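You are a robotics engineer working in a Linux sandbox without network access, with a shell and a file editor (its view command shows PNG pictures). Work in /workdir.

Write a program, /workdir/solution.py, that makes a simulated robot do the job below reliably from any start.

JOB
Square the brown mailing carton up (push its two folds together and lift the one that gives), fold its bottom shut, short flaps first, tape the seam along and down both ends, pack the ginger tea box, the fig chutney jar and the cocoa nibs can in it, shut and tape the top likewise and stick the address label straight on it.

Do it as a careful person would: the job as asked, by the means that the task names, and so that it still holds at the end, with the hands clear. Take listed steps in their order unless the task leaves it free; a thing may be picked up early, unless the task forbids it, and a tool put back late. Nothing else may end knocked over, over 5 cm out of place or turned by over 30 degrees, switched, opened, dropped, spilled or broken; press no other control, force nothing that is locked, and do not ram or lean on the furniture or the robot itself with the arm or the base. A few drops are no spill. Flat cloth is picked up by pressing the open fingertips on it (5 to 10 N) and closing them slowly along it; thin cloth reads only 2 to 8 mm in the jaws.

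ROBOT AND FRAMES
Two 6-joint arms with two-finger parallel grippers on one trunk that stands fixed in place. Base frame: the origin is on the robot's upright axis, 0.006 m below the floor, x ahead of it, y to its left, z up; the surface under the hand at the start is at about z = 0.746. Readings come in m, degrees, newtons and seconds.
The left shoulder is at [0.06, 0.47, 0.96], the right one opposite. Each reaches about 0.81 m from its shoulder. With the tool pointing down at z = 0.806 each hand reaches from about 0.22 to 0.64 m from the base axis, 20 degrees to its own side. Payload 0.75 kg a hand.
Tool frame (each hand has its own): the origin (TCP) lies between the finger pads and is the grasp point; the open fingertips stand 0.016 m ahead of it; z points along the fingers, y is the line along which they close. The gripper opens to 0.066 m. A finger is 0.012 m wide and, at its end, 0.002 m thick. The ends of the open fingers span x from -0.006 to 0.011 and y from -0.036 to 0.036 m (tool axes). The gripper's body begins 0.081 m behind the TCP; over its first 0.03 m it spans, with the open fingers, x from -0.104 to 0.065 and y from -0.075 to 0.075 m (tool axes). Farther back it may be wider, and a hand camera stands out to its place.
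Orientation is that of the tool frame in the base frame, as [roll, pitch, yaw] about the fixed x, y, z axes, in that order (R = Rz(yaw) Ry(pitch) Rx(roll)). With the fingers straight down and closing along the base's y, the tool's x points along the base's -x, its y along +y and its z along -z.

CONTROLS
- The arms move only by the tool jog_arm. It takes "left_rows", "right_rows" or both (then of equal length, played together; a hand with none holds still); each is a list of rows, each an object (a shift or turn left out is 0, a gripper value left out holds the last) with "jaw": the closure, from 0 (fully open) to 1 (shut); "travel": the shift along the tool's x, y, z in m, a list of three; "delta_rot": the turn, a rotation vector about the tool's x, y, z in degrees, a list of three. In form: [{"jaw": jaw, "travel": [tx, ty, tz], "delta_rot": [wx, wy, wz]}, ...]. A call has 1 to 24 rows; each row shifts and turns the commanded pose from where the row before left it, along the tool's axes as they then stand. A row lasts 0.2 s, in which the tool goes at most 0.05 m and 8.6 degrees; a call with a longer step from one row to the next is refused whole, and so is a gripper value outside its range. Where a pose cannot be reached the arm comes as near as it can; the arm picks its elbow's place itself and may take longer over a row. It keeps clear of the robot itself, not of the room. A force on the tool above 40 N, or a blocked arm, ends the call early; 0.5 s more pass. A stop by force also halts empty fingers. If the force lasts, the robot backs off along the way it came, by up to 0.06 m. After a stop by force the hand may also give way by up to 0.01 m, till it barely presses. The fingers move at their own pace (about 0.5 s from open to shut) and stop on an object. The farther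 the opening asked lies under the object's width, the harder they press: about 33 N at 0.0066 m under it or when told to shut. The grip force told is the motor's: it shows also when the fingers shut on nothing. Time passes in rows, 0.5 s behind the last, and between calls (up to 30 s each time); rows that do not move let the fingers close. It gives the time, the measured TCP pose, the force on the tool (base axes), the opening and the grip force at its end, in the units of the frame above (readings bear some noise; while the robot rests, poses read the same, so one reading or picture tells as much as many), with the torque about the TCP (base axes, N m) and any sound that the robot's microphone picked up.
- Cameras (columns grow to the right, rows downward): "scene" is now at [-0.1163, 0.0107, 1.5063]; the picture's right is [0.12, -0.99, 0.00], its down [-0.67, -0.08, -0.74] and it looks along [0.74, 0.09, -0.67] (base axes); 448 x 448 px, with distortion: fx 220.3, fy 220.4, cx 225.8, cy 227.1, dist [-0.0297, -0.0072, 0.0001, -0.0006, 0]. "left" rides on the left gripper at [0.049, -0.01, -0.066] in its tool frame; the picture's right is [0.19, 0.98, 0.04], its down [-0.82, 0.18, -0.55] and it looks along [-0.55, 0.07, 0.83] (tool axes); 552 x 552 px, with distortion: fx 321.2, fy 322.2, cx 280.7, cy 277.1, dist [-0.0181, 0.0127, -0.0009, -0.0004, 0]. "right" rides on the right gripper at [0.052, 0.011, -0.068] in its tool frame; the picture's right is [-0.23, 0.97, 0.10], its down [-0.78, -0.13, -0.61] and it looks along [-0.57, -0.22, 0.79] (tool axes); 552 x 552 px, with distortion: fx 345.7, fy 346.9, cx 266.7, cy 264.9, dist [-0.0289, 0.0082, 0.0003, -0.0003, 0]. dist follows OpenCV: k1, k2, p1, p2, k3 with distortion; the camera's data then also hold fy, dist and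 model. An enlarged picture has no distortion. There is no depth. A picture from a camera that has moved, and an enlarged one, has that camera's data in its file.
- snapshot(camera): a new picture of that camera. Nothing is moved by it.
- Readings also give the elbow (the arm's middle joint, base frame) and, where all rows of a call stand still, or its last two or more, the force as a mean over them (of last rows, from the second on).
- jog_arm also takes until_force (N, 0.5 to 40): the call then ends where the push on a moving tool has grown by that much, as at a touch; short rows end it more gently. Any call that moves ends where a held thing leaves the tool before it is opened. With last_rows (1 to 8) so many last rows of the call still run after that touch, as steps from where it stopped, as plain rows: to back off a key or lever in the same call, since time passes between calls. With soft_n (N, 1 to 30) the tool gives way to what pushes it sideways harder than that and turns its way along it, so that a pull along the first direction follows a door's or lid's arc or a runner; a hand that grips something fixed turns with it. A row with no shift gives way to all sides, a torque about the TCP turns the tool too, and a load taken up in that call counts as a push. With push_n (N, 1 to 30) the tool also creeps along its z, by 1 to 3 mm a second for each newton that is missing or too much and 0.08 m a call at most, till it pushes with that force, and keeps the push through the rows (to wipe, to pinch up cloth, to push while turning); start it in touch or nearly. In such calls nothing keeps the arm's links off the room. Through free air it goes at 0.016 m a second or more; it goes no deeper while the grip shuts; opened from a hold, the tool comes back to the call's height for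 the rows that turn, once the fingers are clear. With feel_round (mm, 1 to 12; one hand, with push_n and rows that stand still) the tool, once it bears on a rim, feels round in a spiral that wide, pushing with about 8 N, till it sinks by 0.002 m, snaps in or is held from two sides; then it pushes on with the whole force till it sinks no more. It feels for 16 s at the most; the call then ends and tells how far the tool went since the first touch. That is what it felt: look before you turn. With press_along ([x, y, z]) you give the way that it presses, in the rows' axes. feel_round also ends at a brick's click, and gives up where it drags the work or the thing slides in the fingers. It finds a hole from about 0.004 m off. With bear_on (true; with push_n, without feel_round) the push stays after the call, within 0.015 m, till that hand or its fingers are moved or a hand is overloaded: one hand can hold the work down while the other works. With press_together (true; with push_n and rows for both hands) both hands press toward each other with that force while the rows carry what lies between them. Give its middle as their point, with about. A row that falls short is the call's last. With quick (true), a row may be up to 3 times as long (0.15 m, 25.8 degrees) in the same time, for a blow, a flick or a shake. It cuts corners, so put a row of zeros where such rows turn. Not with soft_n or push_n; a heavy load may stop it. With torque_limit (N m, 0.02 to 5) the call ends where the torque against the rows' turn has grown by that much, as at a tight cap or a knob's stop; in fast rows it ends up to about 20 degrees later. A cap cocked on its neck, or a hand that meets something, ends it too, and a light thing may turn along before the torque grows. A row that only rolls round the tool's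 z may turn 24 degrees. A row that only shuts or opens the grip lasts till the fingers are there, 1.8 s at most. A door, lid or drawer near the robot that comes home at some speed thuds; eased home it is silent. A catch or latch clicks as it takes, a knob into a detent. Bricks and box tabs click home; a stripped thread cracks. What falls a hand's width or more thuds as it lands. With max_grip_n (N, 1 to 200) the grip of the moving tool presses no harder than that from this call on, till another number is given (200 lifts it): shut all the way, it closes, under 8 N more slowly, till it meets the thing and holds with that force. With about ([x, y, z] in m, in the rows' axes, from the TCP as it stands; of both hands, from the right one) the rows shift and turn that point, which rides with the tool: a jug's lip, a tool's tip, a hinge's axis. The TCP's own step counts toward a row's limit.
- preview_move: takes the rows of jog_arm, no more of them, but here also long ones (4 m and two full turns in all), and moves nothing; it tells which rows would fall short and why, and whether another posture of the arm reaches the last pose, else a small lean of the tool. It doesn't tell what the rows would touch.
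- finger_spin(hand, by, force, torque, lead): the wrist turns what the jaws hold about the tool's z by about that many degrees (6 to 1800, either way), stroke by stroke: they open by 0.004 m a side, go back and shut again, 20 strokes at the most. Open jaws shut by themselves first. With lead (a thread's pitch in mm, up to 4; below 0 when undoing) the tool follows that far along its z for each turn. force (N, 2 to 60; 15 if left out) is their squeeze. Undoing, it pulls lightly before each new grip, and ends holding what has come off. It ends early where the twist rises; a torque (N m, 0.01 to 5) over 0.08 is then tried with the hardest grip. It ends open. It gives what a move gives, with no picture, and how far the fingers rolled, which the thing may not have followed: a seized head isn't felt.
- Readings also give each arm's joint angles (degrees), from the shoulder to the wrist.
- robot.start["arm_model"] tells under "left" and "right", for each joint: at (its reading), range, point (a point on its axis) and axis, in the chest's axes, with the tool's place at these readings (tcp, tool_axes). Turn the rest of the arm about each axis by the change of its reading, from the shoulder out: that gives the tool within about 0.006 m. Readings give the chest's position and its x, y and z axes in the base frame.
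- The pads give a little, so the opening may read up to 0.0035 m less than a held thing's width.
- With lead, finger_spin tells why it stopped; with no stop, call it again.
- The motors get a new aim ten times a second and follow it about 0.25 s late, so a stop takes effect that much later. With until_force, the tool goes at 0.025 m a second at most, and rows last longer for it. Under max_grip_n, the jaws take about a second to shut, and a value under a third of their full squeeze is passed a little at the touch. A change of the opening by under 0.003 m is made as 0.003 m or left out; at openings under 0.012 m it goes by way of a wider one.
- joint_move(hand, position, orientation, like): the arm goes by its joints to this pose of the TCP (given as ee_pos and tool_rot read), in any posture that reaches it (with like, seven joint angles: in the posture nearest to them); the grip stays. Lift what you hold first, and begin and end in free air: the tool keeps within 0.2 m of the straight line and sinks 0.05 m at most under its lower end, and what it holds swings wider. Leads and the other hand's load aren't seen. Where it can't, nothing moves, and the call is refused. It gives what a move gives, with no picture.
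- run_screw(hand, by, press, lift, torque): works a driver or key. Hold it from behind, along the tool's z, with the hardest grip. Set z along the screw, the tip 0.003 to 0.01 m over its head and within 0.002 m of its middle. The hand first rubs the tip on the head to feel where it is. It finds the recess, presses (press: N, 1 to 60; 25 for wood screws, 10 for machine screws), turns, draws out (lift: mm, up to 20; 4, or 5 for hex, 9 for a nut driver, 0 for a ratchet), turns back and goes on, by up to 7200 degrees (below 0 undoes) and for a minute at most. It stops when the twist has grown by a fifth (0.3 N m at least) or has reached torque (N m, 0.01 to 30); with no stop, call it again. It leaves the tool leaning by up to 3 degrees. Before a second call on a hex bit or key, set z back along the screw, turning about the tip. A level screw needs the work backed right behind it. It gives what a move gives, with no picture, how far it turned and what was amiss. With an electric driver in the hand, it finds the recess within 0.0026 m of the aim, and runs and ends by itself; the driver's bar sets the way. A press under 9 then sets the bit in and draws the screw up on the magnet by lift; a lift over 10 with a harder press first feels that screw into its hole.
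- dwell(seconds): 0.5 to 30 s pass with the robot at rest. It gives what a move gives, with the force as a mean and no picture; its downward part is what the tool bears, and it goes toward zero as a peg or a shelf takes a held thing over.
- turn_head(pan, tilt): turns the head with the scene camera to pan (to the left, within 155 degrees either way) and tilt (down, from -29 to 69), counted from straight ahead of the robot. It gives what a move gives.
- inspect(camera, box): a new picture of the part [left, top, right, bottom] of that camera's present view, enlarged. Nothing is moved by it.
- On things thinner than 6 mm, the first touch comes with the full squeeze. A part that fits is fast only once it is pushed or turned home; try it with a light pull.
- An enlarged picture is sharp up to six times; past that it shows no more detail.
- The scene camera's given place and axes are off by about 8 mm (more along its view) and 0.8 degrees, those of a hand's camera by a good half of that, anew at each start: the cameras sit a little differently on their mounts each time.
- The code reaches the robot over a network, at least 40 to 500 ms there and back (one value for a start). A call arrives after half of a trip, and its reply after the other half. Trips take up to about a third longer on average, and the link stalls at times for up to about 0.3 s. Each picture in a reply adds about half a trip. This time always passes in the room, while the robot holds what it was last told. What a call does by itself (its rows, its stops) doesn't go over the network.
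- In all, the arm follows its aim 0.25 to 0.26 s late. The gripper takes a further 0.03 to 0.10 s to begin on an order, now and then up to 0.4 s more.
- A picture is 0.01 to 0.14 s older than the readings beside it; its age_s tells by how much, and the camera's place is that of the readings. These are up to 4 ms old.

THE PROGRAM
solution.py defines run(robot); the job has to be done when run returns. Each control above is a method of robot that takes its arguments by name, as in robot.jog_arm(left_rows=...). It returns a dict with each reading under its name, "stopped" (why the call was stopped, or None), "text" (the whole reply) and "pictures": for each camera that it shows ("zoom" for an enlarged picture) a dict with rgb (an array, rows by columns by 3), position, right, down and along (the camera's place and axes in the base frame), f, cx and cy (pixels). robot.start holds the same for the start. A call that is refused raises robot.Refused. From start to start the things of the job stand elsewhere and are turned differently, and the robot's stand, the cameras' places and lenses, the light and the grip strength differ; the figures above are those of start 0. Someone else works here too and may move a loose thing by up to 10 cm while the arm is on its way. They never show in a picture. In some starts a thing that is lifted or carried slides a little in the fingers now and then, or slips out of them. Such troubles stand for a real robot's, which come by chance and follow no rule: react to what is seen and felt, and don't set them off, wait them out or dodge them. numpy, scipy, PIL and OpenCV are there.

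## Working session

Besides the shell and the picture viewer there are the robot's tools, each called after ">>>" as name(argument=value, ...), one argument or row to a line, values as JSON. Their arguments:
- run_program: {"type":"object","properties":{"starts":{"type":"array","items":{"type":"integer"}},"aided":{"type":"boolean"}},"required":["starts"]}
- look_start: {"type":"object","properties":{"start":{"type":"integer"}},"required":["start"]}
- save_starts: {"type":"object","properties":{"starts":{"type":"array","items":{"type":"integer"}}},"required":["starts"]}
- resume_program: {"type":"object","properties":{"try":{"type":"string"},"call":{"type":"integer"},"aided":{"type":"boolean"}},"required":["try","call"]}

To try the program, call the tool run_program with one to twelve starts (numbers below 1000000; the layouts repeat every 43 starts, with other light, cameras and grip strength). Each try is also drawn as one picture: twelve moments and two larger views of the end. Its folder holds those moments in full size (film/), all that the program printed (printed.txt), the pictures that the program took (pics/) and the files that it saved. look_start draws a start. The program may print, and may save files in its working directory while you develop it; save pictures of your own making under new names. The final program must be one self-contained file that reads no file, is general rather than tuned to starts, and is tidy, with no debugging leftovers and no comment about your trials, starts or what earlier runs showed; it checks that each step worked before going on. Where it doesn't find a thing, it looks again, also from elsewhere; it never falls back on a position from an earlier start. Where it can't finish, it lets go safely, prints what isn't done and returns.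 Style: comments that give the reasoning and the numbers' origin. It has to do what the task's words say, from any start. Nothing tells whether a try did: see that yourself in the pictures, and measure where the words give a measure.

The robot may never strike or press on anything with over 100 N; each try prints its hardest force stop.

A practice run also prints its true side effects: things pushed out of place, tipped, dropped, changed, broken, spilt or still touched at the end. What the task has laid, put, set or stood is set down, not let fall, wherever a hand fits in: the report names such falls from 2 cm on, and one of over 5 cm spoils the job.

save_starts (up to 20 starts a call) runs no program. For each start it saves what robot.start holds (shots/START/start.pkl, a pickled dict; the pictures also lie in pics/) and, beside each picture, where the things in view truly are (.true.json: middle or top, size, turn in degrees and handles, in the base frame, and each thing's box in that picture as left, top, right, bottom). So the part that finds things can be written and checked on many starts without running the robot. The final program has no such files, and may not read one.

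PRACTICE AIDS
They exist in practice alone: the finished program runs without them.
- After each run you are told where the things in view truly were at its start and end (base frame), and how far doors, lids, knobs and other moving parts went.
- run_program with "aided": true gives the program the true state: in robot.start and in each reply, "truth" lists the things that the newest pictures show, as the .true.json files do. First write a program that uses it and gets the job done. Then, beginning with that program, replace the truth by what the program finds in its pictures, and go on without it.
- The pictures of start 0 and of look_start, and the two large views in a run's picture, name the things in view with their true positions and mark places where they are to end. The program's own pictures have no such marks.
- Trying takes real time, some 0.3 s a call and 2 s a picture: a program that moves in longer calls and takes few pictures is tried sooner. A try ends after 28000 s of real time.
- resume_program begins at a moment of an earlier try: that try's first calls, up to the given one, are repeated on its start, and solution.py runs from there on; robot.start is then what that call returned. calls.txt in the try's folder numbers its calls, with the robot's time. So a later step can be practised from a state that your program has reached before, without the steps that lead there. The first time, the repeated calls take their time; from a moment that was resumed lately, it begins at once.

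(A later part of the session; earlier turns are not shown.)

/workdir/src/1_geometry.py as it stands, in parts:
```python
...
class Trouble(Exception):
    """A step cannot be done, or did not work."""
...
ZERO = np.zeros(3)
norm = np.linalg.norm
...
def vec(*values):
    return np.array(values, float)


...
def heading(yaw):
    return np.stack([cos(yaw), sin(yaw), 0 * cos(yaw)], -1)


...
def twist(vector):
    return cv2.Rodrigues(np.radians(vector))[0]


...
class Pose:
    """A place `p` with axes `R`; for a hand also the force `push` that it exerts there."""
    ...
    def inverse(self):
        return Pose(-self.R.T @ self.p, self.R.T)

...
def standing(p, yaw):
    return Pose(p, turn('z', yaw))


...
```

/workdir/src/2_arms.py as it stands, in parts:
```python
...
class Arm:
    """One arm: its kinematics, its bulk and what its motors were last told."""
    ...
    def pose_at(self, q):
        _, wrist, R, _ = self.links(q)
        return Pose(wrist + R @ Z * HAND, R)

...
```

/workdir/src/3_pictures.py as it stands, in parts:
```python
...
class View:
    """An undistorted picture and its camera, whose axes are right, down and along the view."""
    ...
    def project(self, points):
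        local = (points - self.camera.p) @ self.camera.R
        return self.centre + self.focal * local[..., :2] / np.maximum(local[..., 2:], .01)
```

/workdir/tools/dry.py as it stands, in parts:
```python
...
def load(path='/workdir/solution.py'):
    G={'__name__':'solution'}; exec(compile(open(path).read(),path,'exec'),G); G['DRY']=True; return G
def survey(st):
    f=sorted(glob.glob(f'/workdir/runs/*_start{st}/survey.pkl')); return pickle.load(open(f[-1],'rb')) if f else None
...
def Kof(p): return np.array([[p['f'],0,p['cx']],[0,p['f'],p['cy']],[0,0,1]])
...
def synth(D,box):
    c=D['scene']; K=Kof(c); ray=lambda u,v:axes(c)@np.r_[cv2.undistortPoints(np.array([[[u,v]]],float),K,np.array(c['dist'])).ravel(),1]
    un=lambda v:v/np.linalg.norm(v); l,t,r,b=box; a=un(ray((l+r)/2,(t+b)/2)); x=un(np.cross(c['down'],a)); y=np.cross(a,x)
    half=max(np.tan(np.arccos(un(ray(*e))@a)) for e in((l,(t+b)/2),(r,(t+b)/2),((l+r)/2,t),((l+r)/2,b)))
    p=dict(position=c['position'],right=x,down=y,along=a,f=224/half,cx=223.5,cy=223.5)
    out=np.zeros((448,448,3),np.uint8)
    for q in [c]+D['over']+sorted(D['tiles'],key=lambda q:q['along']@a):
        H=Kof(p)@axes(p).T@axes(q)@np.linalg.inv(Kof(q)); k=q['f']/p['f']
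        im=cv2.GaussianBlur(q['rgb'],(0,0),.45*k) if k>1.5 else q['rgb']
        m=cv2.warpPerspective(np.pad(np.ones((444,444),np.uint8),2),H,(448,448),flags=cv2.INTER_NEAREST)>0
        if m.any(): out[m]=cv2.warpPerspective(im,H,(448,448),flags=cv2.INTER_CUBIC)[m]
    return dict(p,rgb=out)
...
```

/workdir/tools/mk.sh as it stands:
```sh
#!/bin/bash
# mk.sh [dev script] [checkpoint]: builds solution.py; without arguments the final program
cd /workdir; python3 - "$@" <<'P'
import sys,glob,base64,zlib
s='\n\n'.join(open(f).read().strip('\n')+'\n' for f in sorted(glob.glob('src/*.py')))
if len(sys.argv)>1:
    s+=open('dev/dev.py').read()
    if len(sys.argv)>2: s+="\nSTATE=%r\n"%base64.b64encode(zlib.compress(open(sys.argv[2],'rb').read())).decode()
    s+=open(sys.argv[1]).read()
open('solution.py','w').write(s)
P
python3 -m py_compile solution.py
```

View /tmp/m.png

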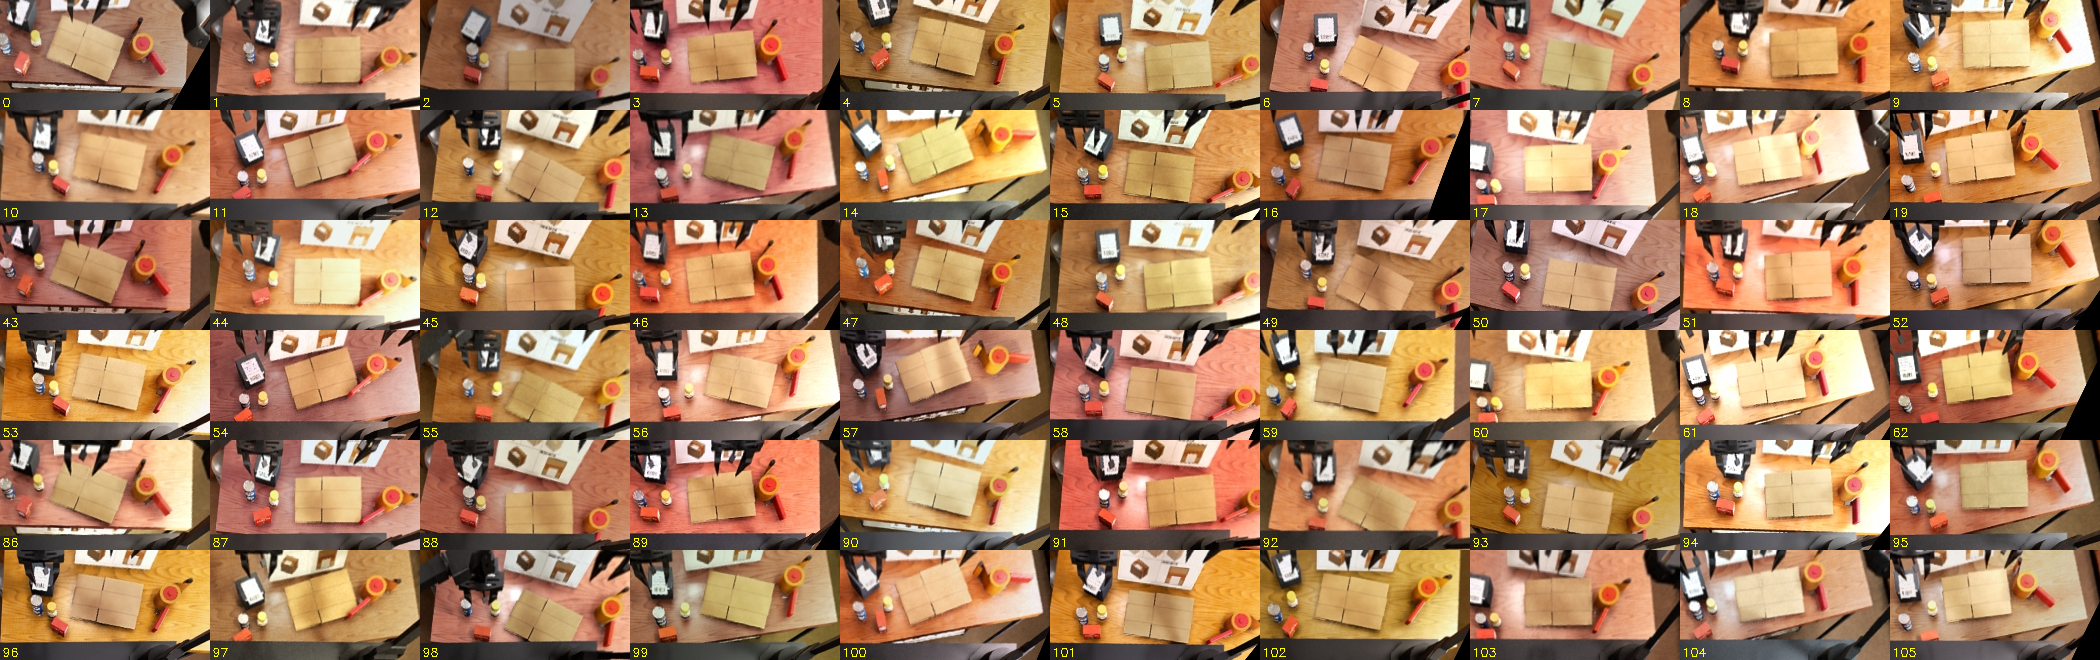

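```bash
cd /workdir && python3 - <<'E'
s=open('tools/dry.py').read()
a=s.index("    c=D['scene']; K=Kof(c)"); b=s.index("    out=np.zeros((448")
s=s[:a]+"""    c=D['scene']; l,t,r,b=box; k=448/max(r-l,b-t)
    p=dict(position=c['position'],right=c['right'],down=c['down'],along=c['along'],f=c['f']*k,cx=(c['cx']+.5-l)*k-.5,cy=(c['cy']+.5-t)*k-.5)
"""+s[b:]
s=s.replace("sorted(D['tiles'],key=lambda q:q['along']@a)","D['tiles']")
open('tools/dry.py','w').write(s)
import pickle
D=pickle.load(open('runs/049_start2/survey.pkl','rb'))
for p in [D['scene']]+D['over']+[D['hand'][0][2]]: print({k:v for k,v in p.items() if k in('f','fy','cx','cy','box')},p['rgb'].shape)
E
cat > src/5_calibration.py <<'E'
# ------------------------------------------------------------------------------- calibration

# The hands truly lie up to 6 degrees from their readings, some 2 cm at the fingertips, and the
# carton's folds are 7 mm thick. So all three cameras look at the table, patches of its grain
# are matched between their pictures, and one fit gives what makes the pictures agree:
# the table's height, the joints' zero errors and how each camera sits on its mount.
# The spreads expected of these (mm and degrees) follow the robot's description.
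SPREAD = np.r_[10, 8, 8, 8, .6, .6, .6, np.tile([.7, .7, .7, 2.5, 1.2, 2, 4, 4, 4, .4, .4, .4], 2)]
GROUND = np.stack(np.meshgrid(np.arange(.1, .85, .001), np.arange(-.9, .45, .001), indexing='ij'), -1)
PATCH = 22


def grain(view, surface):
    """The picture laid onto the surface, with only its fine pattern left, and where it is valid."""
    pixels = view.project(surface).astype(np.float32)
    flat = cv2.remap(view.rgb, pixels, None, cv2.INTER_LINEAR)
    # The robot is dark; and a surface seen from afar or at a slant has no grain left.
    rays = surface - view.camera.p
    sharp = np.einsum('ijk,ijk->ij', rays, rays) < .003 * view.focal * -rays[..., 2]
    valid = cv2.erode(np.float32(sharp & (flat[..., 0] > 70)), np.ones((9, 9)))

    def mean(image, width):
        return (cv2.GaussianBlur(image * valid, (0, 0), width)
                / (cv2.GaussianBlur(valid, (0, 0), width) + 1e-4))

    light = np.log(cv2.cvtColor(flat, cv2.COLOR_RGB2GRAY) + np.float32(10))
    pattern = mean(light, 1) - mean(light, 4)
    return pattern / (np.sqrt(mean(pattern ** 2, 6)) + .003) * valid, valid


def shift_between(first, second, row, column, reach):
    """By how many cells a patch of the first pattern lies off in the second; None if unclear."""
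    def around(image, half):
        return image[row - half:row + half + 1, column - half:column + half + 1]

    like = cv2.matchTemplate(around(second, PATCH + reach), around(first, PATCH), cv2.TM_CCOEFF_NORMED)
    _, best, _, (j, i) = cv2.minMaxLoc(like)
    if best < .5 or min(i, j) == 0 or max(i, j) == 2 * reach:
        return None
    (a, b, c), (d, _, e), (f, g, h) = like[i - 1:i + 2, j - 1:j + 2]
    mixed = (c + f - a - h) / 4
    curve = np.array([[2 * best - b - g, mixed], [mixed, 2 * best - d - e]])
    if np.linalg.eigvalsh(curve)[0] < .004:     # straight grain fixes one direction only
        return None
    return vec(i, j) - reach + np.linalg.solve(curve, vec(g - b, e - d) / 2)


def match_grain(views, surface, reach, dice):
    """Pairs of sightings of one spot: the views' numbers, and the spot as each of them places it."""
    patterns, valid = zip(*(grain(view, surface) for view in views))
    covered = np.array([cv2.blur(mask, (2 * PATCH, 2 * PATCH)) > .8 for mask in valid])
    pairs, spots = [], []
    edge = PATCH + reach + 2
    for row, column in itertools.product(*(range(edge, size - edge, 18) for size in surface.shape[:2])):
        seen = dice.permutation(np.flatnonzero(covered[:, row, column]))
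        for a, b in [*zip(seen, seen[1:]), *zip(seen, seen[2:])]:
            if norm(views[a].camera.p - views[b].camera.p) > .01:
                shift = shift_between(patterns[a], patterns[b], row, column, reach)
                if shift is not None:
                    pairs.append((a, b))
                    spots.append(surface[row, column] + [ZERO, (*shift / 1000, 0)])
    return np.array(pairs), np.array(spots)


def calibrate(shots, relief, table, dice):
    """From shots (view, arm or None, joint readings) of the table with `relief` lying on it:
    the table's height, the scene camera's correction and each arm's zero errors."""
    told = [view.camera for view, _, _ in shots]

    def slip(errors):
        return Pose(errors[:3] / 1000, twist(errors[3:6]))

    def cameras(errors):
        for camera, (_, arm, read) in zip(told, shots):
            if arm is None:
                yield camera @ slip(errors[1:])
            else:
                own = errors[7:19] if arm.side == 'left' else errors[19:]
                yield arm.pose_at(read + own[:6]) @ arm.pose_at(read).inverse() @ camera @ slip(own[6:])

    def stacked(errors):
        places, axes = zip(*((camera.p, camera.R) for camera in cameras(errors)))
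        return np.array(places)[pairs], np.array(axes)[pairs]

    def misses(errors):
        """How far apart (mm) the two rays of each pair meet the surface."""
        places, axes = stacked(errors)
        ways = np.einsum('...ij,...j', axes, rays)
        hits = places + ways * (heights + errors[0] / 1000 - places[..., 2:]) / ways[..., 2:]
        return 1000 * (hits[:, 0, :2] - hits[:, 1, :2])

    errors = np.zeros(len(SPREAD))
    for reach, tolerances in ((40, (20, 12, 8, 5, 3, 2)), (10, (4, 2, 1.5, 1)), (4, (1, .7, .7))):
        for (view, _, _), camera in zip(shots, cameras(errors)):
            view.camera = camera
        surface = np.dstack([GROUND, relief + table + errors[0] / 1000])
        pairs, spots = match_grain([view for view, _, _ in shots], surface, reach, dice)
        if len(pairs) < 100:
            raise Trouble('the table shows too little pattern to calibrate the arms')
        places, axes = stacked(errors)
        rays, heights = np.einsum('...ji,...j', axes, spots - places), spots[..., 2:] - errors[0] / 1000
        # However many patches a picture has, they share its errors and count as 25 at most.
        share = np.sqrt(np.minimum(1, 25 / np.bincount(pairs.ravel())[pairs].min(1)))
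        for tolerance in tolerances:
            miss = misses(errors)
            weight = (share / tolerance / (1 + (miss ** 2).sum(1) / tolerance ** 2))[:, None]
            slopes = np.array([((misses(errors + step) - miss) / .01 * weight).ravel()
                               for step in .01 * np.eye(len(errors))])
            errors -= np.linalg.solve(slopes @ slopes.T + np.diag(SPREAD ** -2.),
                                      slopes @ (miss * weight).ravel() + errors / SPREAD ** 2)
    agreeing = np.bincount(pairs[norm(misses(errors), axis=1) < 1].ravel(), minlength=len(shots))
    return table + errors[0] / 1000, next(cameras(errors)) @ told[0].inverse(), (errors[7:13], errors[19:25]), agreeing, errors, np.median(norm(misses(errors), axis=1)), slopes
E
cat > /tmp/cal.py <<'E'
import sys,time; sys.path.insert(0,'/workdir/tools'); import dry
globals().update({k:v for k,v in dry.load().items() if k[:2]!='__'})
np.set_printoptions(precision=1)
arms={h:Arm(h) for h in('left','right')}
for st in sys.argv[1:]:
  D=dry.survey(st); T={**D['T0'],**D['T1']}; yaw=T['inside']['yaw']; zt=T['inside']['top'][2]-.0785
  C=standing(vec(*T['back wall']['centre'][:2],0)-heading(yaw)*.1503,yaw)
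  u,v=np.moveaxis((GROUND-C.p[:2])@C.R[:2,:2],-1,0)
  relief=np.interp(u,[-.1104,.04,.2607],[.0075,.0128,.0128],0,0)*(abs(v)<.124)
  for seed in(0,1):
    shots=[(View(p),None,None) for p in D['over']]+[(View(p),arms[h],q) for h,q,p in D['hand']]
    t=time.time(); z,fix,off,ag,e,m,J=calibrate(shots,relief,.742,np.random.default_rng(seed))
    print(st,'%.0fs'%(time.time()-t),'z %.4f true %.4f'%(z,T['ginger tea box']['foot_top_z'][0]),'med %.2f'%m,ag); print(e[1:7],e[7:19],e[19:])
  print('  sd',np.sqrt(np.diag(np.linalg.inv(J@J.T+np.diag(SPREAD**-2.))))*10)
E
tools/mk.sh dev/collect.py; python3 /tmp/cal.py 16 2
```

```text
{'f': 195.8, 'cx': 222.1, 'cy': 223.1, 'fy': 195.4} (448, 448, 3)
{'f': 714.6, 'cx': 447.7, 'cy': 165.6, 'box': [100, 178, 222, 300]} (448, 448, 3)
{'f': 765.5, 'cx': 185.0, 'cy': 220.4, 'box': [175, 167, 289, 281]} (448, 448, 3)
{'f': 807.1, 'cx': -94.3, 'cy': 282.5, 'box': [245, 155, 353, 263]} (448, 448, 3)
{'f': 399.8, 'cx': 276.9, 'cy': 284.0} (552, 552, 3)
16 11s z 0.7371 true 0.7370 med 0.59 [619 908 402 474 117 576 438 391 167 431 818 471 226 838 602 287 817]
[-3.1  0.  -1.4 -0.4 -0.6  0.9] [-1.1  0.4 -0.7  2.6 -0.6  0.2 -3.1  2.4 -9.8 -0.2  0.1  0.1] [ 0.4 -0.  -0.  -2.  -0.5 -2.2 -2.8  0.6 -1.4 -0.2 -0.5 -0.5]
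16 11s z 0.7372 true 0.7370 med 0.59 [597 932 396 464 142 587 463 398 155 426 820 492 223 835 610 297 825]
[-2.9  0.2 -1.5 -0.4 -0.6  0.9] [-1.1  0.4 -0.7  2.6 -0.6  0.2 -3.   2.5 -9.8 -0.2  0.1  0.1] [ 0.4 -0.  -0.  -2.  -0.5 -2.2 -2.8  0.7 -1.4 -0.2 -0.5 -0.5]
  sd [ 3.6 15.3 15.8  6.8  1.   0.9  0.4  0.4  0.8  0.6  0.2  0.1  3.9  5.4  4.8  4.8  0.7  2.4  3.2  0.5  1.   0.6  0.1  0.1  3.9  4.9  3.   2.4  0.5  2.4  3.1]
2 10s z 0.7466 true 0.7470 med 0.56 [402 527 449 309 200 338 240  42 231 253 619 465 254 606 276 402 549]
[ -2.8   3.4 -16.3  -0.6   0.3  -0.5] [ 0.4 -0.1  0.3 -2.6 -1.   0.2  1.   1.9 -3.7 -0.4 -0.1 -0.1] [ 0.3  0.4 -0.4 -2.1  1.9  2.1 -2.3  3.9 -2.7  0.   0.2  0.3]
2 10s z 0.7465 true 0.7470 med 0.56 [404 555 435 323 215 350 245  41 222 242 613 458 257 609 283 392 574]
[ -3.    3.5 -16.4  -0.6   0.3  -0.5] [ 0.4 -0.1  0.3 -2.6 -1.   0.2  1.   1.9 -3.7 -0.4 -0.1 -0.1] [ 0.3  0.4 -0.4 -2.1  1.9  2.1 -2.3  3.9 -2.7  0.   0.2  0.3]
  sd [ 3.4 15.5 15.2  7.6  0.9  0.9  0.4  0.5  0.8  0.6  0.2  0.1  4.   5.5  6.4  5.5  0.9  2.6  3.   0.6  1.   0.6  0.1  0.1  3.9  4.7  3.   2.4  0.5  2.2  3.3]
```

>>> run_program(
  starts=[43,44,89,90,91,92,93,51,9,96,97,55],
  aided=true,
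)

```text
start 43: the program ran to its end; ended at 156 s after 67 calls; force stops 0; side effects: none; picture: runs/052_start43/film.png
truly, at the start (base frame, m): ginger tea box middle [0.352, 0.154, 0.776], turned -26.0 degrees; brown mailing carton inside top [0.44, -0.101, 0.824], turned -112.0 degrees; fig chutney jar middle [0.478, 0.081, 0.779], turned -93.0 degrees; cocoa nibs can middle [0.447, 0.244, 0.783], turned -76.0 degrees; address label middle [0.584, 0.161, 0.821], turned -112.0 degrees; brown mailing carton back bottom flap middle [0.343, -0.223, 0.757], turned to 0.0 degrees (shut 90.0, open 0.0); brown mailing carton front bottom flap middle [0.399, -0.084, 0.747], turned to 0.0 degrees (shut 90.0, open 0.0); brown mailing carton left bottom flap middle [0.416, -0.053, 0.754], turned to 0.0 degrees (shut 90.0, open 0.0); brown mailing carton back wall middle [0.426, -0.256, 0.757], turned to 178.0 degrees (shut 90.0, open 0.0); brown mailing carton left wall middle [0.495, -0.085, 0.754], turned to 2.0 degrees (shut 90.0, open 0.0); brown mailing carton back top flap middle [0.508, -0.289, 0.757], turned to 0.0 degrees (shut 90.0, open 0.0); brown mailing carton front top flap middle [0.564, -0.15, 0.747], turned to 0.0 degrees (shut 90.0, open 0.0); brown mailing carton left top flap middle [0.574, -0.116, 0.754], turned to 0.0 degrees (shut 90.0, open 0.0)
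truly, at the end (base frame, m): ginger tea box middle [0.352, 0.154, 0.776], turned -26.0 degrees; brown mailing carton inside top [0.44, -0.101, 0.824], turned -112.0 degrees; fig chutney jar middle [0.478, 0.081, 0.779], turned -93.0 degrees; cocoa nibs can middle [0.447, 0.244, 0.783], turned -76.0 degrees; address label middle [0.584, 0.161, 0.821], turned -112.0 degrees; red tape gun middle [0.421, -0.504, 0.775], turned 36.0 degrees
truly, parts that move: brown mailing carton back bottom flap turns from 90 (shut) to 0 (open) degrees: 0 at the start, 0 to 0 on the way, 0 at the end; brown mailing carton front bottom flap turns from 90 (shut) to 0 (open) degrees: 0 at the start, 0 to 0 on the way, 0 at the end; brown mailing carton left bottom flap turns from 90 (shut) to 0 (open) degrees: 0 at the start, 0 to 0 on the way, 0 at the end; brown mailing carton back wall turns from 90 (shut) to 0 (open) degrees: 178 at the start, 178 to 178 on the way, 178 at the end; brown mailing carton left wall turns from 90 (shut) to 0 (open) degrees: 2 at the start, 2 to 2 on the way, 2 at the end; brown mailing carton back top flap turns from 90 (shut) to 0 (open) degrees: 0 at the start, 0 to 0 on the way, 0 at the end; brown mailing carton front top flap turns from 90 (shut) to 0 (open) degrees: 0 at the start, 0 to 0 on the way, 0 at the end; brown mailing carton left top flap turns from 90 (shut) to 0 (open) degrees: 0 at the start, 0 to 0 on the way, 0 at the end
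t 155.3 tiles 15

start 44: the program ran to its end; ended at 158 s after 67 calls; force stops 0; side effects: none; picture: runs/052_start44/film.png
truly, at the start (base frame, m): brown mailing carton middle [0.405, -0.277, 0.744], turned -91.0 degrees; ginger tea box middle [0.296, 0.013, 0.774], turned -72.0 degrees; brown mailing carton inside top [0.36, -0.277, 0.821], turned -91.0 degrees; fig chutney jar middle [0.393, -0.051, 0.775], turned -123.0 degrees; cocoa nibs can middle [0.431, 0.078, 0.78], turned -90.0 degrees; address label middle [0.521, -0.009, 0.817], turned -107.0 degrees; label feeder middle [0.546, -0.017, 0.78], turned -107.0 degrees; brown mailing carton back bottom flap middle [0.314, -0.426, 0.753], turned to 0.3 degrees (shut 90.0, open 0.0); brown mailing carton back wall middle [0.403, -0.427, 0.753], turned to 178.0 degrees (shut 90.0, open 0.0); brown mailing carton left bottom flap middle [0.32, -0.241, 0.751], turned to 0.0 degrees (shut 90.0, open 0.0); brown mailing carton left wall middle [0.405, -0.242, 0.751], turned to 2.0 degrees (shut 90.0, open 0.0); brown mailing carton front bottom flap middle [0.316, -0.276, 0.744], turned to 0.0 degrees (shut 90.0, open 0.0); brown mailing carton back top flap middle [0.492, -0.428, 0.753], turned to 0.0 degrees (shut 90.0, open 0.0); brown mailing carton left top flap middle [0.49, -0.243, 0.751], turned to 0.0 degrees (shut 90.0, open 0.0); brown mailing carton front top flap middle [0.494, -0.278, 0.744], turned to 0.0 degrees (shut 90.0, open 0.0); red tape gun middle [0.357, -0.644, 0.771], turned -59.0 degrees
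truly, at the end (base frame, m): brown mailing carton middle [0.405, -0.277, 0.744], turned -91.0 degrees; ginger tea box middle [0.296, 0.013, 0.774], turned -72.0 degrees; brown mailing carton inside top [0.36, -0.277, 0.821], turned -91.0 degrees; fig chutney jar middle [0.393, -0.051, 0.775], turned -123.0 degrees; cocoa nibs can middle [0.431, 0.078, 0.78], turned -90.0 degrees; address label middle [0.521, -0.009, 0.817], turned -107.0 degrees; red tape gun middle [0.357, -0.644, 0.771], turned -59.0 degrees; brown mailing carton right bottom flap middle [0.318, -0.461, 0.746], turned to -0.0 degrees (shut 90.0, open 0.0); brown mailing carton back bottom flap middle [0.314, -0.426, 0.753], turned to 0.3 degrees (shut 90.0, open 0.0); brown mailing carton right wall middle [0.403, -0.463, 0.746], turned to 2.0 degrees (shut 90.0, open 0.0); brown mailing carton back wall middle [0.403, -0.427, 0.753], turned to 178.0 degrees (shut 90.0, open 0.0)
truly, parts that move: brown mailing carton back bottom flap turns from 90 (shut) to 0 (open) degrees: 0.3 at the start, 0.3 to 0.3 on the way, 0.3 at the end; brown mailing carton back wall turns from 90 (shut) to 0 (open) degrees: 178 at the start, 178 to 178 on the way, 178 at the end; brown mailing carton left bottom flap turns from 90 (shut) to 0 (open) degrees: 0 at the start, 0 to 0 on the way, 0 at the end; brown mailing carton left wall turns from 90 (shut) to 0 (open) degrees: 2 at the start, 2 to 2 on the way, 2 at the end; brown mailing carton front bottom flap turns from 90 (shut) to 0 (open) degrees: 0 at the start, 0 to 0 on the way, 0 at the end; brown mailing carton back top flap turns from 90 (shut) to 0 (open) degrees: 0 at the start, 0 to 0 on the way, 0 at the end; brown mailing carton left top flap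 turns from 90 (shut) to 0 (open) degrees: 0 at the start, 0 to 0 on the way, 0 at the end; brown mailing carton front top flap turns from 90 (shut) to 0 (open) degrees: 0 at the start, 0 to 0 on the way, 0 at the end
t 157.4 tiles 15

start 89: the program ran to its end; ended at 136 s after 64 calls; force stops 0; side effects: none; picture: runs/052_start89/film.png
truly, at the start (base frame, m): brown mailing carton middle [0.411, -0.128, 0.746], turned -84.0 degrees; ginger tea box middle [0.304, 0.187, 0.773], turned -94.0 degrees; brown mailing carton inside top [0.367, -0.133, 0.823], turned -84.0 degrees; fig chutney jar middle [0.39, 0.102, 0.777], turned -91.0 degrees; cocoa nibs can middle [0.382, 0.24, 0.78], turned -103.0 degrees; address label middle [0.526, 0.162, 0.819], turned -98.0 degrees; brown mailing carton left bottom flap middle [0.323, -0.102, 0.752], turned to 0.0 degrees (shut 90.0, open 0.0); brown mailing carton front bottom flap middle [0.323, -0.138, 0.746], turned to 0.0 degrees (shut 90.0, open 0.0); brown mailing carton left wall middle [0.407, -0.093, 0.752], turned to 2.0 degrees (shut 90.0, open 0.0); brown mailing carton back bottom flap middle [0.339, -0.287, 0.755], turned to 0.0 degrees (shut 90.0, open 0.0); brown mailing carton back wall middle [0.427, -0.277, 0.755], turned to 178.0 degrees (shut 90.0, open 0.0); label feeder middle [0.551, 0.158, 0.782], turned -98.0 degrees; brown mailing carton left top flap middle [0.492, -0.084, 0.752], turned to 0.0 degrees (shut 90.0, open 0.0); brown mailing carton front top flap middle [0.499, -0.118, 0.746], turned to 0.0 degrees (shut 90.0, open 0.0); brown mailing carton back top flap middle [0.516, -0.267, 0.755], turned to 0.0 degrees (shut 90.0, open 0.0); red tape gun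 middle [0.419, -0.467, 0.773], turned 21.0 degrees
truly, at the end (base frame, m): brown mailing carton middle [0.411, -0.128, 0.746], turned -84.0 degrees; ginger tea box middle [0.304, 0.187, 0.773], turned -94.0 degrees; brown mailing carton inside top [0.367, -0.133, 0.823], turned -84.0 degrees; fig chutney jar middle [0.39, 0.102, 0.777], turned -91.0 degrees; cocoa nibs can middle [0.382, 0.24, 0.78], turned -103.0 degrees; address label middle [0.526, 0.162, 0.819], turned -98.0 degrees; red tape gun middle [0.419, -0.467, 0.773], turned 21.0 degrees
truly, parts that move: brown mailing carton left bottom flap turns from 90 (shut) to 0 (open) degrees: 0 at the start, 0 to 0 on the way, 0 at the end; brown mailing carton front bottom flap turns from 90 (shut) to 0 (open) degrees: 0 at the start, 0 to 0 on the way, 0 at the end; brown mailing carton left wall turns from 90 (shut) to 0 (open) degrees: 2 at the start, 2 to 2 on the way, 2 at the end; brown mailing carton back bottom flap turns from 90 (shut) to 0 (open) degrees: 0 at the start, 0 to 0 on the way, 0 at the end; brown mailing carton back wall turns from 90 (shut) to 0 (open) degrees: 178 at the start, 178 to 178 on the way, 178 at the end; brown mailing carton left top flap turns from 90 (shut) to 0 (open) degrees: 0 at the start, 0 to 0 on the way, 0 at the end; brown mailing carton front top flap turns from 90 (shut) to 0 (open) degrees: 0 at the start, 0 to 0 on the way, 0 at the end; brown mailing carton back top flap turns from 90 (shut) to 0 (open) degrees: 0 at the start, 0 to 0 on the way, 0 at the end
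t 136.0 tiles 12

start 90: the program ran to its end; ended at 136 s after 67 calls; force stops 0; side effects: none; picture: runs/052_start90/film.png
truly, at the start (base frame, m): brown mailing carton middle [0.481, -0.216, 0.746], turned -104.0 degrees; ginger tea box middle [0.374, 0.075, 0.774], turned -54.0 degrees; brown mailing carton inside top [0.438, -0.205, 0.822], turned -104.0 degrees; fig chutney jar middle [0.465, 0.042, 0.777], turned -108.0 degrees; cocoa nibs can middle [0.458, 0.189, 0.782], turned -136.0 degrees; address label middle [0.607, 0.073, 0.819], turned -76.0 degrees; brown mailing carton left bottom flap middle [0.407, -0.162, 0.752], turned to 0.0 degrees (shut 90.0, open 0.0); brown mailing carton back bottom flap middle [0.359, -0.34, 0.755], turned to 0.0 degrees (shut 90.0, open 0.0); brown mailing carton front bottom flap middle [0.395, -0.195, 0.746], turned to 0.0 degrees (shut 90.0, open 0.0); label feeder middle [0.632, 0.079, 0.781], turned -76.0 degrees; brown mailing carton back wall middle [0.445, -0.362, 0.755], turned to 178.0 degrees (shut 90.0, open 0.0); brown mailing carton left wall middle [0.49, -0.182, 0.752], turned to 2.0 degrees (shut 90.0, open 0.0); brown mailing carton back top flap middle [0.531, -0.383, 0.755], turned to 0.0 degrees (shut 90.0, open 0.0); brown mailing carton left top flap middle [0.572, -0.203, 0.752], turned to 0.0 degrees (shut 90.0, open 0.0); brown mailing carton front top flap middle [0.568, -0.238, 0.746], turned to 0.0 degrees (shut 90.0, open 0.0)
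truly, at the end (base frame, m): brown mailing carton middle [0.481, -0.216, 0.746], turned -104.0 degrees; ginger tea box middle [0.374, 0.075, 0.774], turned -54.0 degrees; brown mailing carton inside top [0.438, -0.205, 0.822], turned -104.0 degrees; fig chutney jar middle [0.465, 0.042, 0.777], turned -108.0 degrees; cocoa nibs can middle [0.458, 0.189, 0.782], turned -136.0 degrees; address label middle [0.607, 0.073, 0.819], turned -76.0 degrees; red tape gun middle [0.399, -0.568, 0.773], turned -15.0 degrees; brown mailing carton right bottom flap middle [0.354, -0.375, 0.748], turned to -0.0 degrees (shut 90.0, open 0.0)
truly, parts that move: brown mailing carton left bottom flap turns from 90 (shut) to 0 (open) degrees: 0 at the start, 0 to 0 on the way, 0 at the end; brown mailing carton back bottom flap turns from 90 (shut) to 0 (open) degrees: 0 at the start, 0 to 0 on the way, 0 at the end; brown mailing carton front bottom flap turns from 90 (shut) to 0 (open) degrees: 0 at the start, 0 to 0 on the way, 0 at the end; brown mailing carton back wall turns from 90 (shut) to 0 (open) degrees: 178 at the start, 178 to 178 on the way, 178 at the end; brown mailing carton left wall turns from 90 (shut) to 0 (open) degrees: 2 at the start, 2 to 2 on the way, 2 at the end; brown mailing carton back top flap turns from 90 (shut) to 0 (open) degrees: 0 at the start, 0 to 0 on the way, 0 at the end; brown mailing carton left top flap turns from 90 (shut) to 0 (open) degrees: 0 at the start, 0 to 0 on the way, 0 at the end; brown mailing carton front top flap turns from 90 (shut) to 0 (open) degrees: 0 at the start, 0 to 0 on the way, 0 at the end
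t 135.4 tiles 15

start 91: the program ran to its end; ended at 141 s after 67 calls; force stops 0; side effects: none; picture: runs/052_start91/film.png
truly, at the start (base frame, m): brown mailing carton middle [0.368, -0.337, 0.74], turned -85.0 degrees; ginger tea box middle [0.266, -0.007, 0.77], turned -122.0 degrees; brown mailing carton inside top [0.324, -0.341, 0.817], turned -85.0 degrees; fig chutney jar middle [0.413, -0.09, 0.772], turned -102.0 degrees; cocoa nibs can middle [0.365, 0.008, 0.776], turned -103.0 degrees; address label middle [0.52, -0.029, 0.814], turned -84.0 degrees; brown mailing carton back bottom flap middle [0.293, -0.494, 0.75], turned to 0.0 degrees (shut 90.0, open 0.0); label feeder middle [0.546, -0.026, 0.776], turned -84.0 degrees; brown mailing carton back wall middle [0.382, -0.486, 0.75], turned to 178.0 degrees (shut 90.0, open 0.0); brown mailing carton front bottom flap middle [0.28, -0.345, 0.74], turned to 0.0 degrees (shut 90.0, open 0.0); brown mailing carton left bottom flap middle [0.281, -0.309, 0.747], turned to 0.0 degrees (shut 90.0, open 0.0); brown mailing carton left wall middle [0.365, -0.302, 0.747], turned to 2.0 degrees (shut 90.0, open 0.0); brown mailing carton back top flap middle [0.47, -0.478, 0.75], turned to 0.0 degrees (shut 90.0, open 0.0); brown mailing carton front top flap middle [0.457, -0.329, 0.74], turned to 0.0 degrees (shut 90.0, open 0.0); brown mailing carton left top flap middle [0.45, -0.294, 0.747], turned to 0.0 degrees (shut 90.0, open 0.0); carton leaflet middle [0.675, -0.358, 0.871], turned -95.0 degrees
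truly, at the end (base frame, m): brown mailing carton middle [0.368, -0.337, 0.74], turned -85.0 degrees; ginger tea box middle [0.266, -0.007, 0.77], turned -122.0 degrees; brown mailing carton inside top [0.324, -0.341, 0.817], turned -85.0 degrees; fig chutney jar middle [0.413, -0.09, 0.772], turned -102.0 degrees; cocoa nibs can middle [0.365, 0.008, 0.776], turned -103.0 degrees; address label middle [0.52, -0.029, 0.814], turned -84.0 degrees; red tape gun middle [0.337, -0.754, 0.768], turned -66.0 degrees; brown mailing carton right bottom flap middle [0.301, -0.528, 0.743], turned to -0.0 degrees (shut 90.0, open 0.0); brown mailing carton back bottom flap middle [0.293, -0.494, 0.75], turned to 0.0 degrees (shut 90.0, open 0.0); brown mailing carton back wall middle [0.382, -0.486, 0.75], turned to 178.0 degrees (shut 90.0, open 0.0); brown mailing carton back top flap middle [0.47, -0.478, 0.75], turned to 0.0 degrees (shut 90.0, open 0.0)
truly, parts that move: brown mailing carton back bottom flap turns from 90 (shut) to 0 (open) degrees: 0 at the start, 0 to 0 on the way, 0 at the end; brown mailing carton back wall turns from 90 (shut) to 0 (open) degrees: 178 at the start, 178 to 178 on the way, 178 at the end; brown mailing carton front bottom flap turns from 90 (shut) to 0 (open) degrees: 0 at the start, 0 to 0 on the way, 0 at the end; brown mailing carton left bottom flap turns from 90 (shut) to 0 (open) degrees: 0 at the start, 0 to 0 on the way, 0 at the end; brown mailing carton left wall turns from 90 (shut) to 0 (open) degrees: 2 at the start, 2 to 2 on the way, 2 at the end; brown mailing carton back top flap turns from 90 (shut) to 0 (open) degrees: 0 at the start, 0 to 0 on the way, 0 at the end; brown mailing carton front top flap turns from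 90 (shut) to 0 (open) degrees: 0 at the start, 0 to 0 on the way, 0 at the end; brown mailing carton left top flap turns from 90 (shut) to 0 (open) degrees: 0 at the start, 0 to 0 on the way, 0 at the end
t 140.8 tiles 15

start 92: the program ran to its end; ended at 164 s after 64 calls; force stops 0; side effects: none; picture: runs/052_start92/film.png
truly, at the start (base frame, m): brown mailing carton middle [0.374, -0.269, 0.743], turned -117.0 degrees; ginger tea box middle [0.236, -0.011, 0.77], turned -100.0 degrees; brown mailing carton inside top [0.334, -0.249, 0.82], turned -117.0 degrees; fig chutney jar middle [0.334, -0.039, 0.774], turned -111.0 degrees; cocoa nibs can middle [0.415, 0.044, 0.775], turned -113.0 degrees; address label middle [0.495, -0.046, 0.816], turned -88.0 degrees; label feeder middle [0.521, -0.045, 0.779], turned -88.0 degrees; brown mailing carton left bottom flap middle [0.314, -0.199, 0.749], turned to 0.0 degrees (shut 90.0, open 0.0); brown mailing carton back wall middle [0.307, -0.403, 0.752], turned to 178.0 degrees (shut 90.0, open 0.0); brown mailing carton back bottom flap middle [0.227, -0.363, 0.752], turned to 0.0 degrees (shut 90.0, open 0.0); brown mailing carton left wall middle [0.39, -0.237, 0.749], turned to 2.0 degrees (shut 90.0, open 0.0); brown mailing carton front bottom flap middle [0.295, -0.229, 0.743], turned to 0.0 degrees (shut 90.0, open 0.0); brown mailing carton back top flap middle [0.386, -0.443, 0.752], turned to 0.0 degrees (shut 90.0, open 0.0); brown mailing carton front top flap middle [0.453, -0.309, 0.743], turned to 0.0 degrees (shut 90.0, open 0.0); brown mailing carton left top flap middle [0.466, -0.275, 0.749], turned to 0.0 degrees (shut 90.0, open 0.0); carton leaflet middle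 [0.639, -0.461, 0.874], turned -101.0 degrees
truly, at the end (base frame, m): brown mailing carton middle [0.374, -0.269, 0.743], turned -117.0 degrees; ginger tea box middle [0.236, -0.011, 0.77], turned -100.0 degrees; brown mailing carton inside top [0.334, -0.249, 0.82], turned -117.0 degrees; fig chutney jar middle [0.334, -0.039, 0.774], turned -111.0 degrees; cocoa nibs can middle [0.415, 0.044, 0.775], turned -113.0 degrees; address label middle [0.495, -0.046, 0.816], turned -88.0 degrees; red tape gun middle [0.271, -0.738, 0.77], turned 5.0 degrees; brown mailing carton right top flap middle [0.367, -0.472, 0.745], turned to -0.0 degrees (shut 90.0, open 0.0); brown mailing carton right wall middle [0.291, -0.434, 0.745], turned to 2.0 degrees (shut 90.0, open 0.0); brown mailing carton back top flap middle [0.386, -0.443, 0.752], turned to 0.0 degrees (shut 90.0, open 0.0); brown mailing carton back wall middle [0.307, -0.403, 0.752], turned to 178.0 degrees (shut 90.0, open 0.0); brown mailing carton back bottom flap middle [0.227, -0.363, 0.752], turned to 0.0 degrees (shut 90.0, open 0.0)
truly, parts that move: brown mailing carton left bottom flap turns from 90 (shut) to 0 (open) degrees: 0 at the start, 0 to 0 on the way, 0 at the end; brown mailing carton back wall turns from 90 (shut) to 0 (open) degrees: 178 at the start, 178 to 178 on the way, 178 at the end; brown mailing carton back bottom flap turns from 90 (shut) to 0 (open) degrees: 0 at the start, 0 to 0 on the way, 0 at the end; brown mailing carton left wall turns from 90 (shut) to 0 (open) degrees: 2 at the start, 2 to 2 on the way, 2 at the end; brown mailing carton front bottom flap turns from 90 (shut) to 0 (open) degrees: 0 at the start, 0 to 0 on the way, 0 at the end; brown mailing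 carton back top flap turns from 90 (shut) to 0 (open) degrees: 0 at the start, 0 to 0 on the way, 0 at the end; brown mailing carton front top flap turns from 90 (shut) to 0 (open) degrees: 0 at the start, 0 to 0 on the way, 0 at the end; brown mailing carton left top flap turns from 90 (shut) to 0 (open) degrees: 0 at the start, 0 to 0 on the way, 0 at the end
t 163.6 tiles 12

start 93: the program ran to its end; ended at 153 s after 76 calls; force stops 0; side effects: none; picture: runs/052_start93/film.png
truly, at the start (base frame, m): brown mailing carton middle [0.357, -0.229, 0.748], turned -100.0 degrees; ginger tea box middle [0.3, 0.059, 0.775], turned 54.0 degrees; brown mailing carton inside top [0.313, -0.221, 0.825], turned -100.0 degrees; fig chutney jar middle [0.397, -0.012, 0.78], turned -106.0 degrees; cocoa nibs can middle [0.397, 0.07, 0.782], turned -91.0 degrees; address label middle [0.55, 0.031, 0.822], turned -98.0 degrees; brown mailing carton back wall middle [0.332, -0.376, 0.758], turned to 178.0 degrees (shut 90.0, open 0.0); brown mailing carton back bottom flap middle [0.244, -0.362, 0.758], turned to 0.0 degrees (shut 90.0, open 0.0); brown mailing carton back top flap middle [0.419, -0.391, 0.758], turned to 0.0 degrees (shut 90.0, open 0.0); label feeder middle [0.576, 0.028, 0.784], turned -98.0 degrees; brown mailing carton left wall middle [0.362, -0.194, 0.755], turned to 2.0 degrees (shut 90.0, open 0.0); brown mailing carton front bottom flap middle [0.269, -0.214, 0.748], turned to 0.0 degrees (shut 90.0, open 0.0); brown mailing carton front top flap middle [0.444, -0.243, 0.748], turned to 0.0 degrees (shut 90.0, open 0.0); brown mailing carton left bottom flap middle [0.279, -0.18, 0.755], turned to 0.0 degrees (shut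 90.0, open 0.0); brown mailing carton left top flap middle [0.446, -0.208, 0.755], turned to 0.0 degrees (shut 90.0, open 0.0); carton leaflet middle [0.67, -0.384, 0.879], turned -108.0 degrees
truly, at the end (base frame, m): brown mailing carton middle [0.357, -0.229, 0.748], turned -100.0 degrees; ginger tea box middle [0.3, 0.059, 0.775], turned 54.0 degrees; brown mailing carton inside top [0.313, -0.221, 0.825], turned -100.0 degrees; fig chutney jar middle [0.397, -0.012, 0.78], turned -106.0 degrees; cocoa nibs can middle [0.397, 0.07, 0.782], turned -91.0 degrees; address label middle [0.55, 0.031, 0.822], turned -98.0 degrees; red tape gun middle [0.243, -0.637, 0.776], turned -6.0 degrees; brown mailing carton right wall middle [0.326, -0.411, 0.751], turned to 2.0 degrees (shut 90.0, open 0.0); brown mailing carton right bottom flap middle [0.242, -0.397, 0.751], turned to -0.0 degrees (shut 90.0, open 0.0); brown mailing carton right top flap middle [0.41, -0.425, 0.751], turned to -0.0 degrees (shut 90.0, open 0.0); brown mailing carton back wall middle [0.332, -0.376, 0.758], turned to 178.0 degrees (shut 90.0, open 0.0); brown mailing carton back bottom flap middle [0.244, -0.362, 0.758], turned to 0.0 degrees (shut 90.0, open 0.0); brown mailing carton back top flap middle [0.419, -0.391, 0.758], turned to 0.0 degrees (shut 90.0, open 0.0)
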